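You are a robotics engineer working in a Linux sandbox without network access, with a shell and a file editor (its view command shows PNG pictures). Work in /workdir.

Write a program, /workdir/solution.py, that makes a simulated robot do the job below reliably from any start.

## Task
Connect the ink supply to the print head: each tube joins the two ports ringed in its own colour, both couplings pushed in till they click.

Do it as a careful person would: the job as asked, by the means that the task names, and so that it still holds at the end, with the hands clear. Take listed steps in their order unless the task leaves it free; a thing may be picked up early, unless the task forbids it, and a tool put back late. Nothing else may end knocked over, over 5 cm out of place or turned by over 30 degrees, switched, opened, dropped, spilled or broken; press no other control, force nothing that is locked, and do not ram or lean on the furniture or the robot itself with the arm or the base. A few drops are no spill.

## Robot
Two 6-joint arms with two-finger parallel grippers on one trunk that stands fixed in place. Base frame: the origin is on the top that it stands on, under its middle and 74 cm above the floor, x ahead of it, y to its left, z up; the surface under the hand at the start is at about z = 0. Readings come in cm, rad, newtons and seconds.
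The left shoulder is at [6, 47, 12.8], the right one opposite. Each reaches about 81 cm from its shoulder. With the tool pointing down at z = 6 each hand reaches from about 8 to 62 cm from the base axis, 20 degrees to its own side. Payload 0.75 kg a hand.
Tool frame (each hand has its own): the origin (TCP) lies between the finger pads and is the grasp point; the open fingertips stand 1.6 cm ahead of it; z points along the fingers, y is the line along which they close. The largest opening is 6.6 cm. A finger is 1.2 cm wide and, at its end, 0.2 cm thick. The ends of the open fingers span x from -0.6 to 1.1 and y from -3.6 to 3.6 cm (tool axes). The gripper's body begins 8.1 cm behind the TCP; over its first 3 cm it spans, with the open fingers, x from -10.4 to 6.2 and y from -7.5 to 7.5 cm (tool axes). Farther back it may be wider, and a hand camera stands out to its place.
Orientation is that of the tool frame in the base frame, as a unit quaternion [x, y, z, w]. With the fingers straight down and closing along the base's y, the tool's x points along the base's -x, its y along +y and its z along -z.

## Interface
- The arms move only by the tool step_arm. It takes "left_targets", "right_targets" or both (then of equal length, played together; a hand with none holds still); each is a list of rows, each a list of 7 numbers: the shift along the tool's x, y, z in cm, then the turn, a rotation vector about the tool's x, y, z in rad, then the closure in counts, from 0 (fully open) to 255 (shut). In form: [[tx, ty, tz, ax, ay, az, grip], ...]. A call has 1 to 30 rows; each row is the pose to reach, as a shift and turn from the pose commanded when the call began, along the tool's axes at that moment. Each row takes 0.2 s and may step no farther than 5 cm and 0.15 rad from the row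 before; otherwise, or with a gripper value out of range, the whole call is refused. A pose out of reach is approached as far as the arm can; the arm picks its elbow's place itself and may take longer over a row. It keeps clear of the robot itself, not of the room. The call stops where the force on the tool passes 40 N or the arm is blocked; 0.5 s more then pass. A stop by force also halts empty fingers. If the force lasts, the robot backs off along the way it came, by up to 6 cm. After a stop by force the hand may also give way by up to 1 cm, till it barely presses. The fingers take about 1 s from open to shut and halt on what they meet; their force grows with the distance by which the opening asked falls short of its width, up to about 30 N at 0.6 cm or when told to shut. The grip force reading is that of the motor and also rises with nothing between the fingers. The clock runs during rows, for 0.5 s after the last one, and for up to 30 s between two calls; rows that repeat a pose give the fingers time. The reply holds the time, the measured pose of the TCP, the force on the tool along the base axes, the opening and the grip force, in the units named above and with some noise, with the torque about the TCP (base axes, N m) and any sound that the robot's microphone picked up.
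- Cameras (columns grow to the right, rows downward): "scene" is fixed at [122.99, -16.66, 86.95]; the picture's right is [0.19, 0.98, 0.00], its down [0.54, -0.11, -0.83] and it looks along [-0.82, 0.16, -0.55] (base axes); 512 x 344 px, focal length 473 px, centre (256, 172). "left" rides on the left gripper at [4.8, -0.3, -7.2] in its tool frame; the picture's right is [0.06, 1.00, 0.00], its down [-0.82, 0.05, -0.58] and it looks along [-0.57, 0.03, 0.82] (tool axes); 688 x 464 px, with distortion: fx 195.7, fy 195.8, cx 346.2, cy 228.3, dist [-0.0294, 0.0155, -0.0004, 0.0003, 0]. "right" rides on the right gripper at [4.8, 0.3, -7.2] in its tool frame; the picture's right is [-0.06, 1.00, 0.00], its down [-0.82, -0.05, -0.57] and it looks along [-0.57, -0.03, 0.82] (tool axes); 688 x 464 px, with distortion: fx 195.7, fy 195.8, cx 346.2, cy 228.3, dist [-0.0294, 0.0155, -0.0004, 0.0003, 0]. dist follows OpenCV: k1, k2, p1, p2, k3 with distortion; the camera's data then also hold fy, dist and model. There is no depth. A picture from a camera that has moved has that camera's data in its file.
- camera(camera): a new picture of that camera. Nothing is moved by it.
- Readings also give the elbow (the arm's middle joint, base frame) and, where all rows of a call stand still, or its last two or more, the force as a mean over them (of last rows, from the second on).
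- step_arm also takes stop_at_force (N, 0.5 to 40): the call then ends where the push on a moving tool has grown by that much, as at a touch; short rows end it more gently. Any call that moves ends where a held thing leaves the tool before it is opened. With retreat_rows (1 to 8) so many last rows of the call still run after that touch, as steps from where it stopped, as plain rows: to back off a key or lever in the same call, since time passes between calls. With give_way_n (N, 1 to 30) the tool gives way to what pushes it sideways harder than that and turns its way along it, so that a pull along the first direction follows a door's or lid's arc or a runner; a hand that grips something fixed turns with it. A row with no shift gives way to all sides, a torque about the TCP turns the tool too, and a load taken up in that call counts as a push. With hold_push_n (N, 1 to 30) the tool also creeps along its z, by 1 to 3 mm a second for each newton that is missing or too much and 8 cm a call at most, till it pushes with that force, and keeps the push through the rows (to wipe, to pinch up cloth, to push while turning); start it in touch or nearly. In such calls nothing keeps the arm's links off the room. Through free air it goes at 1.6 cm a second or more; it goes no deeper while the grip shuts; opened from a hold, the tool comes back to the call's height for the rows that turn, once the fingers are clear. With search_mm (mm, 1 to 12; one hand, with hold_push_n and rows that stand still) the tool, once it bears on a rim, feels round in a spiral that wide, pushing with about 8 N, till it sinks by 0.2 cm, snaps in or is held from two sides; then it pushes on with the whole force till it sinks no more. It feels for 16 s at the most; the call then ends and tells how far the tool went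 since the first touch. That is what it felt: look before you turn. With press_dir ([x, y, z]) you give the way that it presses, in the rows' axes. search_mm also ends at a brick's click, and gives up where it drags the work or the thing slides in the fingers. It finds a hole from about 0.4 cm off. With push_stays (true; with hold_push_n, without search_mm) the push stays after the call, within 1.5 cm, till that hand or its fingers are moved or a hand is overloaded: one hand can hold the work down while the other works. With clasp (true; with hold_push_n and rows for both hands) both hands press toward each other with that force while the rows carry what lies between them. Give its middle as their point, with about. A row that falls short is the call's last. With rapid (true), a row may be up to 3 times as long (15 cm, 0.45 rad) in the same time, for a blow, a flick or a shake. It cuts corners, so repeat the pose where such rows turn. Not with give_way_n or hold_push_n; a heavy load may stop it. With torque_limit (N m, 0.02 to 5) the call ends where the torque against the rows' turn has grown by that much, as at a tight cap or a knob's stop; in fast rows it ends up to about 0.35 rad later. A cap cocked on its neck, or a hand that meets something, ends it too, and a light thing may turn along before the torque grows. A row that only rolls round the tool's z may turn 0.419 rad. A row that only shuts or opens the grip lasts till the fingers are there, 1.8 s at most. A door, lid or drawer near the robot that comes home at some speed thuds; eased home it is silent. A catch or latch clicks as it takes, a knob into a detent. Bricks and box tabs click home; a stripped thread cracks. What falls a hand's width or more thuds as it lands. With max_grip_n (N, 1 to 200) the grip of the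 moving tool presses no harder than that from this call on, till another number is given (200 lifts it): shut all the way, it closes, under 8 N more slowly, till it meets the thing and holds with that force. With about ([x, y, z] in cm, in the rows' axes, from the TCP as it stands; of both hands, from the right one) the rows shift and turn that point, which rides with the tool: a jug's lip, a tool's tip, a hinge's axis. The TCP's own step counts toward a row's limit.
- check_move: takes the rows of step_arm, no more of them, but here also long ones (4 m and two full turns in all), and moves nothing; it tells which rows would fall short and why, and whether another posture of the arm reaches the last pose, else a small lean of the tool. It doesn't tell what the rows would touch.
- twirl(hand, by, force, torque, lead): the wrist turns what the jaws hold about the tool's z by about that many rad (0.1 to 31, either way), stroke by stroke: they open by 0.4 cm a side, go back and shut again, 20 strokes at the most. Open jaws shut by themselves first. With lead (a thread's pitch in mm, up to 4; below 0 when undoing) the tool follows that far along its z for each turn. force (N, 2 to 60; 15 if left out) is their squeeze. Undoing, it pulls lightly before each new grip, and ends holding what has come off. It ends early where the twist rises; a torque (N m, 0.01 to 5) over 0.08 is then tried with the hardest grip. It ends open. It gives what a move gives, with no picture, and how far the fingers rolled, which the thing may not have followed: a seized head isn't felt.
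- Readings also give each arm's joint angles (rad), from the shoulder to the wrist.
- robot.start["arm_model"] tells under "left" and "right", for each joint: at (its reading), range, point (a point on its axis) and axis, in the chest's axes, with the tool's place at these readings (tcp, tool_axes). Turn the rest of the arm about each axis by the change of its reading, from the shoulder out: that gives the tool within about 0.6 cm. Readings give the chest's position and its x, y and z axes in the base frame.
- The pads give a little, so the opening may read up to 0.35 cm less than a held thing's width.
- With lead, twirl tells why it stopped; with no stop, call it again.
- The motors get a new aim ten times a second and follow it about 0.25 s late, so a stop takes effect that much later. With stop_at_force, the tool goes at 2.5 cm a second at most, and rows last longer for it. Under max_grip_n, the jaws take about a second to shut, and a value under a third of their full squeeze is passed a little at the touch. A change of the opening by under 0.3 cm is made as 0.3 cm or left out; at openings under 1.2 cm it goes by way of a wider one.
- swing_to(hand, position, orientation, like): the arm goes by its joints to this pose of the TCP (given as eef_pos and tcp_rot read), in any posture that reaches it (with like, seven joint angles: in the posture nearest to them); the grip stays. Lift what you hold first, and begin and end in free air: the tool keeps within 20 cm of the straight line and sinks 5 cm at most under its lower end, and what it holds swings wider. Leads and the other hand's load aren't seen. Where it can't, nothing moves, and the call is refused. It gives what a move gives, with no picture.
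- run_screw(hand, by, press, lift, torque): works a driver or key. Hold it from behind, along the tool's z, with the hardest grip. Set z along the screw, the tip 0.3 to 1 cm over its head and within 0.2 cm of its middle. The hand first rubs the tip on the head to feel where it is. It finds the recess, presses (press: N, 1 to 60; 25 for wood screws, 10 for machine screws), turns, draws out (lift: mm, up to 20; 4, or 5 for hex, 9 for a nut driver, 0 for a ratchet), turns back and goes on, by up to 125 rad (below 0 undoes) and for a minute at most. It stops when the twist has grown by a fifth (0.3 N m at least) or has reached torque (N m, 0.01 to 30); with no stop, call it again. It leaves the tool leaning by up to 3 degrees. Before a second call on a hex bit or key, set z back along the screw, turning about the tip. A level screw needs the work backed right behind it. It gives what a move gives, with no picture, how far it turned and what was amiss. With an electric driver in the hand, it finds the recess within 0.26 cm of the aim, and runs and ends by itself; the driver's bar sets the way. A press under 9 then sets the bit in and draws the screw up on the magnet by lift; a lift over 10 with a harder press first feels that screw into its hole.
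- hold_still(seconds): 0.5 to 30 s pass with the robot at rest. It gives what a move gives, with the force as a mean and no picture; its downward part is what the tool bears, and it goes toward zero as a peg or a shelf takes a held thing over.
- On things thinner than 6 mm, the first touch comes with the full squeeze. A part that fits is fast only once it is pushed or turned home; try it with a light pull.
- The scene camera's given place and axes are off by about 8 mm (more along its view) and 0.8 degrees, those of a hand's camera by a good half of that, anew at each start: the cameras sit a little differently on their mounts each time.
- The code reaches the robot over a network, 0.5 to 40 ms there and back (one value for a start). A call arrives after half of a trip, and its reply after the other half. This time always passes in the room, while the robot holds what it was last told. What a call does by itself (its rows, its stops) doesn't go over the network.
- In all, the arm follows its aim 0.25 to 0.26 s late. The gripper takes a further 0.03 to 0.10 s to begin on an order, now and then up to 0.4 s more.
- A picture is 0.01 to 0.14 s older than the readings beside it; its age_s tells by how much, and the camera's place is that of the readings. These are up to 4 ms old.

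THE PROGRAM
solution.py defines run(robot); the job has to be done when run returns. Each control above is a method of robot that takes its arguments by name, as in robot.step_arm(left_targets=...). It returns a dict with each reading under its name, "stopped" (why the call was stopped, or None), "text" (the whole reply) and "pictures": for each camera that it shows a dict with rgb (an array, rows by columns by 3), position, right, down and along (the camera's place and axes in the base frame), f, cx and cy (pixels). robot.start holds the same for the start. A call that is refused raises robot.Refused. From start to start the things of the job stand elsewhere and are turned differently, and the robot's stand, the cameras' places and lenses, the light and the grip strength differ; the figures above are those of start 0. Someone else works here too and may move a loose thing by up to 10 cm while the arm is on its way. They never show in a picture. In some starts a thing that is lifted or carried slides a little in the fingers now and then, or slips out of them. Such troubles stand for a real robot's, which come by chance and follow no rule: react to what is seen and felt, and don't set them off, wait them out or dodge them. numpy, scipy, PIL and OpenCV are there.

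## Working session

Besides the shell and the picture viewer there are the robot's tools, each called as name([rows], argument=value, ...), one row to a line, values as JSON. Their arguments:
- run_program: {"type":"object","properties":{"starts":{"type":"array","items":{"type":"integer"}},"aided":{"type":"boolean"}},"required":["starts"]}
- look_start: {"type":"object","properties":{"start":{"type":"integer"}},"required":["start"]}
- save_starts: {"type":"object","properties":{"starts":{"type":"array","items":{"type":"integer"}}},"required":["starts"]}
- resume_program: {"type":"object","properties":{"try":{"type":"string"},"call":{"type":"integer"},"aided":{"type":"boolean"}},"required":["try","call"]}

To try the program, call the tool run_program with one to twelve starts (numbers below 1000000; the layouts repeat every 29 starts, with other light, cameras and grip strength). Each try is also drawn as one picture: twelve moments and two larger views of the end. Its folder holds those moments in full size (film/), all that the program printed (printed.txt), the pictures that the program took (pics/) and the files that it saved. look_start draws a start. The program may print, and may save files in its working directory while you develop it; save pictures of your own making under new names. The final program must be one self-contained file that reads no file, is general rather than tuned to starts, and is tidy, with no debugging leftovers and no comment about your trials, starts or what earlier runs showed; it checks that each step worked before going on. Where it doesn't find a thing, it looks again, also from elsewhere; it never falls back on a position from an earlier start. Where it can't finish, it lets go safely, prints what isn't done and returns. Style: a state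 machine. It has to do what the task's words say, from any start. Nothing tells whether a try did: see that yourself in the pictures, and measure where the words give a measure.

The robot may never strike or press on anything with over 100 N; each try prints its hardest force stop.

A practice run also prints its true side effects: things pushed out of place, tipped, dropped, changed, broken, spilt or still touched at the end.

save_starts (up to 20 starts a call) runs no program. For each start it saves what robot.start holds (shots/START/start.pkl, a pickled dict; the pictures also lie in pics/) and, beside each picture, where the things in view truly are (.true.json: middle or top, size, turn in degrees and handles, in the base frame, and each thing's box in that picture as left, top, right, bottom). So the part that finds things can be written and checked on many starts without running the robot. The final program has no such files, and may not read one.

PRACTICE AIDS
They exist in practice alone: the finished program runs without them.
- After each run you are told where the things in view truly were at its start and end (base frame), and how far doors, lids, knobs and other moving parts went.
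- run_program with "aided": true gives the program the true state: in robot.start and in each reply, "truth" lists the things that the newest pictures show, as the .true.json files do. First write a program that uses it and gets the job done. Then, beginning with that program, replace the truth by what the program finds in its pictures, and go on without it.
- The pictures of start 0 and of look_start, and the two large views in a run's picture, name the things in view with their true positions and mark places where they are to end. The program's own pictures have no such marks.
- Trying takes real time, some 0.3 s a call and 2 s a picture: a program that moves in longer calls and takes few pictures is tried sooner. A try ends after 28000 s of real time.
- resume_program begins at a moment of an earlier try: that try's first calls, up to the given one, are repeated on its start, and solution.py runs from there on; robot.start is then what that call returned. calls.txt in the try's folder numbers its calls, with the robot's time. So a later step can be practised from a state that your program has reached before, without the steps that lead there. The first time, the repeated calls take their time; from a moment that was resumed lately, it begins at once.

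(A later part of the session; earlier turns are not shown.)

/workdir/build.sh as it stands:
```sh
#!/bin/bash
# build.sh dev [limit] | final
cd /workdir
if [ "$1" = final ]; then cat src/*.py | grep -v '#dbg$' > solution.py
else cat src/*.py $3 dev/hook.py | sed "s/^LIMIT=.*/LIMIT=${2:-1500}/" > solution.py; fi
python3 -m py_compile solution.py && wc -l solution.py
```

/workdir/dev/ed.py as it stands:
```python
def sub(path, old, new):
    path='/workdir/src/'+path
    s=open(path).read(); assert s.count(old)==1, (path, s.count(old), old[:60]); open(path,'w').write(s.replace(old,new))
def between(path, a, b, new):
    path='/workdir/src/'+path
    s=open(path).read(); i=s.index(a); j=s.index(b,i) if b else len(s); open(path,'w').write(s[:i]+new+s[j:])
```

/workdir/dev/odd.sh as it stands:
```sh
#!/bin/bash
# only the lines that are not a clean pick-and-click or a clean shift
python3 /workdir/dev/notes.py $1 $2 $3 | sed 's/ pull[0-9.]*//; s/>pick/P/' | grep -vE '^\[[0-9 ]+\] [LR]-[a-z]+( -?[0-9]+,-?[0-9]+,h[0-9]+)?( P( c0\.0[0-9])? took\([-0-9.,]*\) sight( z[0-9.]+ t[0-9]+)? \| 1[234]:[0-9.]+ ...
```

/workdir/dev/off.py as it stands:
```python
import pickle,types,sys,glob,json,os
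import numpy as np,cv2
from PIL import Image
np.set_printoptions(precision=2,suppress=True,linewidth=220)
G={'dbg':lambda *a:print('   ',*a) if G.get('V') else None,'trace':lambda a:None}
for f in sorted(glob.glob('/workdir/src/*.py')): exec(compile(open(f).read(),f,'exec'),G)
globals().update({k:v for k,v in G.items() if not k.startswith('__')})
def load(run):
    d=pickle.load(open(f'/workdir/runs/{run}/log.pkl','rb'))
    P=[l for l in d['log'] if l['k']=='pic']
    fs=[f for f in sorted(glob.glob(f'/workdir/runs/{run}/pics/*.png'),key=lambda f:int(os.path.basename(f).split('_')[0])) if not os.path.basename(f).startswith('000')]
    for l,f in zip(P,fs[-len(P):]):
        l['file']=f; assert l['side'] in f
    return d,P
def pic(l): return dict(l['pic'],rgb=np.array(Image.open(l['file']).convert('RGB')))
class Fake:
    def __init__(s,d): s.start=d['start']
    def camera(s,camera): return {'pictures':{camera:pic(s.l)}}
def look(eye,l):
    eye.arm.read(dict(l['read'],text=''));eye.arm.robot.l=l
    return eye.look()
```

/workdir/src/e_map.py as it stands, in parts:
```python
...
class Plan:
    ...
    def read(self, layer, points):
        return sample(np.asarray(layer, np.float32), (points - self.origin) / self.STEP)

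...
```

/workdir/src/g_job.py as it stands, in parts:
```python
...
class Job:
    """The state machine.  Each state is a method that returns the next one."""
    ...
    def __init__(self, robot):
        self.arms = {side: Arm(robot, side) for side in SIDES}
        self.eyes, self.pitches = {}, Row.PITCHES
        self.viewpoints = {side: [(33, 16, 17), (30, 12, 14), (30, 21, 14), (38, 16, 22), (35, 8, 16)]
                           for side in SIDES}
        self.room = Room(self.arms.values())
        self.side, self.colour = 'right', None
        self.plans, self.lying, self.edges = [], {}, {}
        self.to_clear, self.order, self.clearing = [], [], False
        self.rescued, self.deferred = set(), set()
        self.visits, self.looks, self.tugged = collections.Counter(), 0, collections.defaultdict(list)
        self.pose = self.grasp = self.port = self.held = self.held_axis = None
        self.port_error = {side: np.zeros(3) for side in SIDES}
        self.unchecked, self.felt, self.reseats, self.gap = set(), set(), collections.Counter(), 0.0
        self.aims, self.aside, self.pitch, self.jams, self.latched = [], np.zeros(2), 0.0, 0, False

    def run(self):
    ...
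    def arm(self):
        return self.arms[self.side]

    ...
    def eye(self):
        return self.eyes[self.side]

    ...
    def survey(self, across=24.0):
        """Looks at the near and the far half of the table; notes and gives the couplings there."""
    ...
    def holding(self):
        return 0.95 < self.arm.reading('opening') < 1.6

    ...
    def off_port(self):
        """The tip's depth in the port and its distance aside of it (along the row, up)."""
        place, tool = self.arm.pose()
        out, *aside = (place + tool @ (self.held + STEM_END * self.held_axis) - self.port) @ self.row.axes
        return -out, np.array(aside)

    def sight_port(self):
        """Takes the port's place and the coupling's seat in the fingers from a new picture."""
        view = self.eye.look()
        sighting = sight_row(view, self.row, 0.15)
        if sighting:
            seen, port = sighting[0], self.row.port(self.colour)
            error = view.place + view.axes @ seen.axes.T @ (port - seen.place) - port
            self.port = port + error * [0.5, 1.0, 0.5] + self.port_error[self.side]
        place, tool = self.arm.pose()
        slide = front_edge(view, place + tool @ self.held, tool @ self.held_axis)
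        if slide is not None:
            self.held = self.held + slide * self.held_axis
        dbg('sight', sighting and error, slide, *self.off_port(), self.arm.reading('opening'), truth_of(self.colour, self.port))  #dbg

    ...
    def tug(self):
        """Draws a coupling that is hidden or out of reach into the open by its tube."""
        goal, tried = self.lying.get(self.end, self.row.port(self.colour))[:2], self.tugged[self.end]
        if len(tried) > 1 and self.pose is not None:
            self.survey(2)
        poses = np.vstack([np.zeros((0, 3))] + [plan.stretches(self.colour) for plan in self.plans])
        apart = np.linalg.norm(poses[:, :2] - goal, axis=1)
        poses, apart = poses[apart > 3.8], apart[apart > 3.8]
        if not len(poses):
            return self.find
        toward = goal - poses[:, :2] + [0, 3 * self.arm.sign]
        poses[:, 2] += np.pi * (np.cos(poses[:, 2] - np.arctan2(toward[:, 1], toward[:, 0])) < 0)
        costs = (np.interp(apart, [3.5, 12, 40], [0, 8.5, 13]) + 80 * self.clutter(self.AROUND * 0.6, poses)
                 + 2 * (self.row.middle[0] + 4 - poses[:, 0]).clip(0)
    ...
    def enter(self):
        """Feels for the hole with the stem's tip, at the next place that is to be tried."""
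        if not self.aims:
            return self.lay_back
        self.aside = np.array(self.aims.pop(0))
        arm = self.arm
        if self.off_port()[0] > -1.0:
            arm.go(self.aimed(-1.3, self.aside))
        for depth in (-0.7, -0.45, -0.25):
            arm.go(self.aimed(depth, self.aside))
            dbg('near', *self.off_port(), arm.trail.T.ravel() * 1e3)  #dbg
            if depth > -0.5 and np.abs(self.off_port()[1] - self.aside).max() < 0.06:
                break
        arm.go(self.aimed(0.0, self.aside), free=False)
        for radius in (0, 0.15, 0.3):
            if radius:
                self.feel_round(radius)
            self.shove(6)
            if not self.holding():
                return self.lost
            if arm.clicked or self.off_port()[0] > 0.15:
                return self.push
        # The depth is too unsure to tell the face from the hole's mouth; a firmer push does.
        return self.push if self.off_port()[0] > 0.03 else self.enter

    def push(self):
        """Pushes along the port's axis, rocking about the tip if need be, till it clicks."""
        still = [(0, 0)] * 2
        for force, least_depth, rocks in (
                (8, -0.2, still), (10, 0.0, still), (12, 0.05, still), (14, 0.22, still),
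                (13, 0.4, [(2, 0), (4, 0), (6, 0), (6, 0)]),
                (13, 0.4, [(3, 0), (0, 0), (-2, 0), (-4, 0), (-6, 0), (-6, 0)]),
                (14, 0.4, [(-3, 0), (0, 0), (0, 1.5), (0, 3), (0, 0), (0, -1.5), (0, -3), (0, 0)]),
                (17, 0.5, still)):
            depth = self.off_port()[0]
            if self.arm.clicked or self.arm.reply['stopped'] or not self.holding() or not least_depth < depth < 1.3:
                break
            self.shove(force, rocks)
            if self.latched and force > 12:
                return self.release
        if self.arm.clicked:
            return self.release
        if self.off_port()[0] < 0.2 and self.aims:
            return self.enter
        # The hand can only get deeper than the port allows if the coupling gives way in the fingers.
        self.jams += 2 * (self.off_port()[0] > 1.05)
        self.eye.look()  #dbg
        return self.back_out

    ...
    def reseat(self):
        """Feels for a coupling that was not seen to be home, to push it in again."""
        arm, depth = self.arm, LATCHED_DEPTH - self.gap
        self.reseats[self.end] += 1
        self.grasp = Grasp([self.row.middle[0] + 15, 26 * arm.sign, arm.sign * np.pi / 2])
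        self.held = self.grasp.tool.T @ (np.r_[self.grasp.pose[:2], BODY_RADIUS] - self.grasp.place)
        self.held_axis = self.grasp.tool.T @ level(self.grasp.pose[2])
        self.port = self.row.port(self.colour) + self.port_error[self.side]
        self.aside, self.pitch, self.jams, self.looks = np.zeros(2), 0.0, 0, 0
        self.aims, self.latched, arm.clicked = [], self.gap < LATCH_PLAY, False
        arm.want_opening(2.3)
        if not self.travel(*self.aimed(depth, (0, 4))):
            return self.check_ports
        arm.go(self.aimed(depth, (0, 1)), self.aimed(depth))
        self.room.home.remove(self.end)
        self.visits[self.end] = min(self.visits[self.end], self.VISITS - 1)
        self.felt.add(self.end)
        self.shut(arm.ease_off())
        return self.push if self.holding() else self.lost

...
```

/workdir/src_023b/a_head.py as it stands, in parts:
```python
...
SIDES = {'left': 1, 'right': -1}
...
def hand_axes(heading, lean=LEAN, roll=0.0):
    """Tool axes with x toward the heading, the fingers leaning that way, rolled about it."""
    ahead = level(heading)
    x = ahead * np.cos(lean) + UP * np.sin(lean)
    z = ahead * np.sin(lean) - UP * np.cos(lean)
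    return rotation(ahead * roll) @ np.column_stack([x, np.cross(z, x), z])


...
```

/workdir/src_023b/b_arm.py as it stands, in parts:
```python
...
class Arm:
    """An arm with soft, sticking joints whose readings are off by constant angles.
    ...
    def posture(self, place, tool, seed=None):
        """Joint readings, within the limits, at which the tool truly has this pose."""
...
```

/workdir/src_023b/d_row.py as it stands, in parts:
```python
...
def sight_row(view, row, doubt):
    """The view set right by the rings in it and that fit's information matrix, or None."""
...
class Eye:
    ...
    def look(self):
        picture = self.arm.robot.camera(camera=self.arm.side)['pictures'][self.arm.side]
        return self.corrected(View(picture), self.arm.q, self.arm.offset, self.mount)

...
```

```bash
cd /workdir; dev/odd.sh 024_start2003,024_start2012,024_start2029,024_start2009 | cut -c1-260; grep -h "table\|calib" runs/024_start2012/notes.txt | cut -c1-200 | head -24
```

```text
===== 024_start2003
[147 197] L-pink 18,17,h113 >shift >tug at 20,12,h117 to 30,22,h84/0.8 took(-0.14,0.31)
[167 225] L-blue 27,25,h83 P took(0.13,1.27) sight | 6:0.11 o0.14 12:0.86* OK
[263 350] L-pink 28,25,h91 P took(-0.05,1.27) sight | 6:0.04 o0.24 12:0.94* OK
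[318 421] R-white 25,-27,h234 P took(-0.21,1.24) sight | 6:-0.07 o0.15 12:0.86* OK
[398 521] L-black 39,32,h89 P took(-0.14,1.24) sight | 6:0.11 o0.13 6:0.13 o0.24 12:0.83* OK
[446 584] R-black 35,-27,h262 P took(-0.17,1.24) sight | 6:-0.04 o0.14 6:0.15 o0.18 13:0.92* OK
[504 661] L-yellow 33,28,h100 P took(-0.09,1.27) sight | 12:0.93* OK >check_ports {{}} >check_ports {{}} >check_ports >finish
===== 024_start2012
[177 239] R-blue 25,-28,h269 P took(-0.09,1.24) sight | 6:0.13 o0.35 12:1.08* OK
[205 277] L-blue 25,21,h101 P took(0.01,1.27) sight | 6:0.06 o0.27 12:0.98* OK
[284 378] R-green 35,-27,h263 P took(-0.08,1.24) sight | 6:-0.07 o0.13 6:0.15 o0.15 6:0.16 8:0.15 10:0.16 12:0.34 14:0.35 >back_out sight | 6:-0.10 o0.07 12:0.84* OK
[330 436] L-green 35,31,h90 P took(-0.12,1.27) sight | 6:0.12 o0.20 12:0.91* OK
[357 471] L-black 37,23,h96 P took(-0.11,1.24) sight | 6:0.13 o0.15 12:0.83* OK
[386 510] R-black 38,-32,h264 P took(-0.02,1.27) sight | 6:0.03 o0.19 12:0.87* OK
[414 546] R-yellow 42,-28,h270 P took(-0.16,1.24) sight | 6:0.01 o0.24 12:0.92* OK
[442 584] L-yellow 41,25,h82 P took(-0.14,1.27) sight | 6:-0.02 o0.24 12:0.93* OK >check_ports {{}} >check_ports {{}} >check_ports >finish
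===== 024_start2029
[235 307] L-green 33,25,h96 P took(-0.15,1.25) sight | 6:0.01 o0.14 12:0.81* OK
[263 344] R-green 36,-21,h270 P took(-0.14,1.25) sight | 6:0.11 o0.13 6:0.12 o0.14 6:0.12 8:0.12 10:0.12 12:0.12 | 6:-0.05 o0.13 6:0.12 o0.14 6:0.13 8:0.13 10:0.15 12:0.23 14:0.28 >back_out sight | 6:0.11 o0.13 12:0.80* OK
[374 484] L-black 40,21,h92 P took(-0.20,1.25) sight | 6:0.13 o0.14 12:0.83* OK
[403 523] R-black 40,-31,h275 P took(-0.09,1.25) sight | 6:-0.03 o0.18 12:0.93* OK
[457 593] L-yellow 43,26,h79 P took(0.14,1.25) sight | 12:1.04* OK >check_ports {{}} >check_ports {{}} >check_ports >finish
===== 024_start2009 {NO WAY [32.43 -2.26 14.] None}
[156 217] L-blue 28,31,h87 P took(-0.08,1.26) sight | 6:0.07 o0.26 12:0.96* OK
[255 346] L-white 24,35,h104 P took(-0.07,1.26) sight | 6:-0.03 o0.20 12:0.90* OK
[282 382] L-green 34,32,h89 P took(-0.08,1.26) sight | 6:0.07 o0.22 12:0.93* OK
[381 514] L-pink 29,29,h99 P took(-0.09,1.26) sight | 6:0.03 o0.17 12:0.94* OK
[436 586] R-black 27,-21,h247 P >tug at 29,-17,h252 to 34,-21,h-90/0.2 took(-0.03,0.27)
[454 609] R-black 33,-21,h268 P took(-0.21,1.26) sight | 6:0.05 o0.08 6:0.07 o0.17 12:0.74* OK
[511 686] L-yellow 42,31,h83 P took(0.29,1.22) >shift to 35,31,h107/0.3 took(-0.12,1.26)
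[534 715] L-yellow 35,31,h107 P took(-0.07,1.26) sight | 6:0.11 o0.21 12:0.88* OK >check_ports {{}} >check_ports {{}} >check_ports >finish
[3 4] STATE calibrate left None
[5 6] calib 2 0.85
[7 8] calib 3 0.83
[9 10] calib 4 0.75
[11 13] calib 5 0.94
[13 16] calib 6 0.87
[15 18] calib 7 0.88
[17 21] calib 8 0.83
[19 23] calib 9 0.96
[19 23] calib 9 [-0.24 -0.14 -0.    3.38  2.15 -2.23] [ 0.71  0.1  -0.82] [14.72 14.68 -0.02] 0.94
[19 23] STATE feel_table left None
[23 27] table {'left': np.float64(45.674379442730036)}
[34 47] STATE calibrate right None
[36 48] calib 2 0.25
[38 51] calib 3 0.57
[40 52] calib 4 0.65
[42 55] calib 5 0.72
[44 58] calib 6 0.69
[46 61] calib 7 0.89
[48 63] calib 8 0.86
[50 66] calib 9 0.83
[50 66] calib 9 [ 0.05  0.14 -0.23 -2.    1.14 -0.95] [-0.11  0.6  -0.05] [ 16.04 -16.87  -0.  ] 0.83
[50 66] STATE feel_table right None
[54 69] table {'left': np.float64(45.674379442730036), 'right': np.float64(46.65886203213795)}
```

```bash
cd /workdir && python3 dev/notes.py 024_start2029 0 310 | cut -c1-150; python3 - <<'E'
import sys; sys.path.insert(0,'dev')
from ed import *
g='g_job.py'
sub(g,'''        self.aims, self.aside, self.pitch, self.jams, self.latched = [], np.zeros(2), 0.0, 0, False
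''','''        self.aims, self.aside, self.pitch, self.face = [], np.zeros(2), 0.0, 0.0
        self.jams, self.latched = 0, False
''')
sub(g,'''    def sight_port(self):''','''    def depth(self):
        """The tip's depth in the port, counted from the face where that has been felt."""
        return self.off_port()[0] - self.face

    def sight_port(self):''')
sub(g,'''        view = self.eye.look()
        sighting = sight_row(view, self.row, 0.15)
''','''        view, self.face = self.eye.look(), 0.0
        sighting = sight_row(view, self.row, 0.15)
''')
sub(g,'''            if arm.clicked or self.off_port()[0] > 0.15:
''','''            self.face = np.clip(self.off_port()[0], -0.2, self.face)
            if arm.clicked or self.depth() > 0.15:
''')
sub(g,"return self.push if self.off_port()[0] > 0.03 else self.enter","return self.push if self.depth() > 0.05 else self.enter")
sub(g,"(14, 0.22, still)","(14, 0.18, still)")
sub(g,'''            depth = self.off_port()[0]
            if self.arm.clicked or self.arm.reply['stopped'] or not self.holding() or not least_depth < depth < 1.3:
''','''            if (self.arm.clicked or self.arm.reply['stopped'] or not self.holding()
                    or not least_depth < self.depth() < 1.3):
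''')
sub(g,"        if self.off_port()[0] < 0.2 and self.aims:","        if self.depth() < 0.18 and self.aims:")
sub(g,"self.jams += 2 * (self.off_port()[0] > 1.05)","self.jams += 2 * (self.depth() > 1.05)")
sub(g,"self.aside, self.pitch, self.jams, self.looks = np.zeros(2), 0.0, 0, 0","self.aside, self.pitch, self.face, self.jams, self.looks = np.zeros(2), 0.0, 0.0, 0, 0")
E
cat > dev/x_nodefer.py <<'E'

Job.loose_riders = lambda self: []
E
./build.sh dev 1500 dev/x_nodefer.py
```

```text
===== 024_start2029
[62 82] R-yellow 42,-16,h270
[66 88] R-green 36,-10,h281 >shift to 36,-26,h-84/0.6 took(0.02,1.25)
[81 107] R-green 36,-26,h274
[85 113] R-white 28,-12,h272
[89 117] R-blue 22,-20,h270 >shift [0 -8]  to 26,-26,h-80/0.3 took(0.01,1.25)
[104 136] R-blue 26,-26,h278
[109 144] L-pink 38,17,h68 >shift to 26,25,h106/0.6 took(-0.08,1.25)
[124 165] L-pink 25,25,h107
[128 170] L-white 27,40,h91 >pick took(0.06,1.25) sight | 12:1.14* OK
[155 205] R-white 28,-18,h278 >pick took(-0.17,1.25) sight | 13:0.99* OK
[183 241] R-blue 24,-26,h264 >pick took(-0.21,1.25) sight | 12:0.95* OK
[209 274] L-blue 36,20,h84 >pick took(0.08,1.29) sight | 12:0.86* OK
[235 307] L-green
1735 solution.py
```

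```bash
cd /workdir && sed -n '193,198p' runs/023_start2029/calls.txt | cut -c1-120; grep -n HOME runs/023_start2029/notes.txt | head -2 | cut -c1-80; cat > dev/x_res.py <<'E'

_mo = Job.make_order
def make_order(self):
    self.room.home |= {('left', 'white'), ('right', 'white')}
    nxt = _mo(self)
    self.to_clear = []
    self.order.sort(key=lambda c: c != 'blue')
    return nxt
Job.make_order = make_order
E
./build.sh dev 1100 dev/x_res.py
```

```text
193 264.2 s step_arm
194 265.2 s step_arm
195 266.1 s step_arm
196 267.4 s step_arm
197 269.4 s step_arm
198 269.4 s camera
77:[151 205] HOME ('left', 'white') 
111:[196 267] HOME ('right', 'white') 
1742 solution.py
```

resume_program(try="023_start2029", call=196)

```text
start 2029: the program ran to its end; ended at 916 s after 504 calls; force stops 0; side effects: none; picture: runs/025_start2029/film.png
truly, at the start (base frame, cm): yellow ink tube middle [43.3, 9.0, 0.3]; yellow coupling middle [42.6, -17.3, 0.7], turned 179.0 degrees; yellow coupling middle [44.0, 35.3, 0.7], turned -2.0 degrees; black ink tube middle [40.4, -5.1, 0.3]; black coupling middle [40.9, -31.4, 0.7], turned -179.0 degrees; black coupling middle [40.2, 21.2, 0.7], turned 1.0 degrees; green ink tube middle [33.7, 14.6, 0.3]; green coupling middle [37.0, -11.4, 0.7], turned -168.0 degrees; green coupling middle [32.9, 40.8, 0.7], turned 1.0 degrees; pink ink tube middle [32.2, -7.6, 0.4]; pink coupling middle [32.2, -33.6, 0.7], turned 2.0 degrees; pink coupling middle [38.1, 17.4, 0.7], turned 148.0 degrees; white ink tube middle [28.0, 13.6, 0.3]; white coupling middle [28.5, -12.6, 0.7], turned -118.0 degrees; white coupling middle [27.3, 39.9, 0.7], turned 0.0 degrees; blue ink tube middle [25.7, 6.0, 0.4]
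truly, at the end (base frame, cm): yellow ink tube middle [26.6, 5.1, 2.9]; yellow coupling middle [17.2, -14.3, 4.0], turned 89.0 degrees; yellow coupling middle [17.2, 24.5, 4.0], turned 91.0 degrees; black ink tube middle [27.2, -9.2, 2.6]; black coupling middle [17.2, -27.7, 4.0], turned -102.0 degrees; black coupling middle [17.2, 9.3, 4.0], turned 94.0 degrees; green ink tube middle [29.4, 6.4, 1.9]; green coupling middle [17.2, -5.3, 4.0], turned 93.0 degrees; green coupling middle [17.2, 20.7, 4.0], turned 74.0 degrees; pink ink tube middle [29.7, -6.5, 1.7]; pink coupling middle [17.2, -18.8, 4.0], turned -93.0 degrees; pink coupling middle [17.2, 5.5, 4.0], turned -89.0 degrees; white ink tube middle [29.9, 2.2, 1.5]; white coupling middle [17.2, -9.7, 4.0], turned 96.0 degrees; white coupling middle [17.2, 13.1, 4.0], turned 78.0 degrees; blue ink tube middle [25.4, -3.3, 2.0]
calls 504 sim 915.6 real 1050 cpu 12
```

```bash
cd /workdir && python3 dev/notes.py 025_start2029 | cut -c1-200
```

```text
===== 025_start2029
[62 348] R-blue 16,-20,h279 >shift >tug at 23,-6,h180
[70 359] R-blue 16,-20,h278 >shift >tug at 32,-1,h261 c0.26 haul 37,3,h261 took(0.48,0.35)
[86 380] R-blue 17,-19,h233 >shift >tug {NO WAY [34.66 -2. 19.] None} {NO WAY [42.16 -2. 19.] None} at 19,-15,h234 to 23,-26,h-103/0.4 took(-0.30,0.31)
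[102 401] R-blue 24,-27,h257 >pick took(-0.28,1.25) sight | 12:1.00* OK
[128 436] L-blue 37,21,h83 >pick >defer
[134 444] L-pink 32,25,h112 >pick c0.21 >shift c0.23 to 29,25,h121/0.1 took(-0.08,1.25)
[151 468] L-pink 29,25,h121 >pick took(-0.04,1.25) sight | 14:0.88* OK
[178 502] R-pink 31,-27,h249 >pick took(-0.21,1.25) sight | 12:0.89* OK
[205 535] L-blue 37,19,h83 >pick took(-0.15,1.25) sight | 12:0.91* OK
[231 568] L-green 34,25,h91 >pick took(-0.08,1.25) sight | 12:0.93* OK
[257 601] R-green 36,-22,h270 >pick took(-0.15,1.25) sight | 6:-0.11 o0.13 12:0.80* OK
[285 636] R-black 40,-31,h270 >pick took(-0.19,1.25) sight | 12:0.93* OK
[311 670] L-black 40,13,h86 >pick took(-0.18,1.25) sight | 6:0.13 o0.13 6:0.15 o0.15 6:0.16 8:0.16 10:0.16 12:0.35 14:0.39 >back_out sight | 6:0.10 o0.11 6:0.12 o0.13 6:0.15 8:0.22 10:0.25 12:0.29 14:
[393 770] L-black 29,15,h112 >pick >tug at 31,9,h108 to 39,11,h82/2.2 took(-0.09,0.23)
[411 795] L-black 39,11,h83 >pick took(-0.24,1.29) sight | 6:0.00 o0.11 6:0.12 o0.13 14:0.77* OK
[442 838] L-yellow 44,35,h88 >pick took(-0.02,1.25) sight | 12:1.00* OK
[468 872] R-yellow 42,-15,h281 >pick took(0.00,1.25) sight | 12:0.93* OK >check_ports {{}} >check_ports {{}} >check_ports >finish
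```

```bash
cd /workdir && python3 dev/notes.py 025_start2029 660 800 | cut -c150-700; sed -n '/^\[311 /,/^\[345 /p' runs/025_start2029/notes.txt | grep -v near | cut -c1-140 | head -32; python3 - <<'E'
import sys; sys.path.insert(0,'/workdir/dev')
from off import *
d,P=load('025_start2029')
for side in SIDES:
    a=Arm(Fake(d),side)
    print(side,a.chain.limits.T)
    for across in (-2,2,5,8,24,36):
        print(across,[None if (q:=a.posture(np.array([15.9+o,across*a.sign,19]),hand_axes(np.pi,l))) is None else q.round(2) for o,l in ((19.5,.44),(27,0))])
E
```

```text
0.11 6:0.12 o0.13 6:0.15 8:0.22 10:0.25 12:0.29 14:0.32 >back_out sight | 6:0.11 o0.12 6:0.14 o0.13 6:0.13 8:0.14 10:0.11 12:0.11 | 6:-0.11 o0.11 6:0.12 8:0.13 10:0.13 12:0.13 14:0.16 >back_out >lay_back to 29,15,h120/2.1


[311 670] STATE find left black
[315 673] found [39.52 13.29  1.5 ]
[315 673] STATE pick left black
[317 678] close [39.73 13.64  1.53] [0.2  0.35 0.04] 0.00
[319 681] touch [ 0.02  0.06 -0.45] stopped in row 9 (left hand): the force on the tool changed by as much [-2.8, 5.0, -0.3]
[321 683] took -0.18 1.25 28.20 [-0.08  0.12 -0.43]
[322 683] edge -0.10 1.05
[322 683] held [0.15 0.   0.94] [0.82 0.   0.58] 
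[323 684] STATE carry left black
[326 690] edge 0.10 1.42
[326 690] sight [ 0.06  0.06 -0.17] 0.10 -1.29 [0.32 0.19] 1.29 
[326 690] STATE enter left black
[331 695] shove 6 0.13 [0.   0.06] [ 0.04 -0.15  0.09] [17.1, -15.8, -9.9]   
[332 698] round 0.15 0.13 [0.01 0.07] 
[333 699] shove 6 0.15 [0.03 0.09] [ 0.14 -0.25  0.42] [12.5, -9.9, -11.8]   
[334 701] round 0.30 0.15 [-0.01  0.1 ] 
[335 702] shove 6 0.16 [0.01 0.11] [ 0.25 -0.25  1.11] [16.0, -14.3, -11.2]   
[335 702] STATE push left black
[336 703] shove 8 0.16 [0.02 0.11] [ 0.21 -0.39  1.  ] [13.4, -6.6, -12.6]   
[337 704] shove 10 0.16 [0.03 0.12] [ 0.35 -0.5   1.08] [18.9, -11.0, -12.9]   
[338 706] shove 12 0.35 [0.05 0.15] [ 0.32 -0.39  0.6 ] [22.2, -14.3, -13.1]   
[339 707] shove 14 0.39 [0.06 0.14] [ 0.32 -0.39  0.6 ] [27.8, -17.2, -13.0]   
[340 707] STATE back_out left black
[343 709] edge -0.02 1.53
[343 709] sight [ 0.06  0.05 -0.18] -0.02 -1.75 [0.01 0.29] 1.29 
[343 709] STATE enter left black
left [[-3.05 -1.82  0.03 -3.05 -1.83 -3.05]
 [ 3.05  1.22  3.11  3.05  2.2   3.05]]
-2 [None, None]
2 [None, None]
5 [None, None]
8 [array([0.8 , 0.77, 0.57, 0.36, 2.09, 0.93]), array([0.81, 0.75, 0.53, 0.  , 1.85, 0.81])]
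24 [array([0.54, 0.3 , 1.36, 0.23, 1.86, 0.57]), array([0.56, 0.26, 1.35, 0.  , 1.53, 0.56])]
36 [array([0.28, 0.13, 1.6 , 0.12, 1.84, 0.29]), array([0.29, 0.09, 1.58, 0.  , 1.47, 0.29])]
right [[-3.05 -1.82  0.03 -3.05 -1.83 -3.05]
 [ 3.05  1.22  3.11  3.05  2.2   3.05]]
-2 [None, None]
2 [None, None]
5 [None, None]
8 [array([0.8 , 0.77, 0.56, 0.36, 2.09, 0.93]), array([0.81, 0.76, 0.53, 0.  , 1.86, 0.81])]
24 [array([0.55, 0.3 , 1.36, 0.23, 1.86, 0.57]), array([0.56, 0.26, 1.35, 0.  , 1.53, 0.56])]
36 [array([0.28, 0.13, 1.6 , 0.12, 1.84, 0.29]), array([0.29, 0.09, 1.58, 0.  , 1.47, 0.29])]
```

```bash
cd /workdir && python3 - <<'E'
import sys; sys.path.insert(0,'dev')
from ed import *
g='g_job.py'
sub(g,'''        if len(tried) > 1 and self.pose is not None:
            self.survey(2)
''','''        if len(tried) > 1 and len(self.plans) < 4:
            self.survey(8)
''')
s=open('src/'+g).read()
s=s.replace("(13, 0.4, [","(13, 0.28, [").replace("(14, 0.4, [","(14, 0.28, [").replace("(17, 0.5, still)","(17, 0.45, still)")
open('src/'+g,'w').write(s)
E
./build.sh dev 2000; cp -r src src_026
```

```text
1733 solution.py
```

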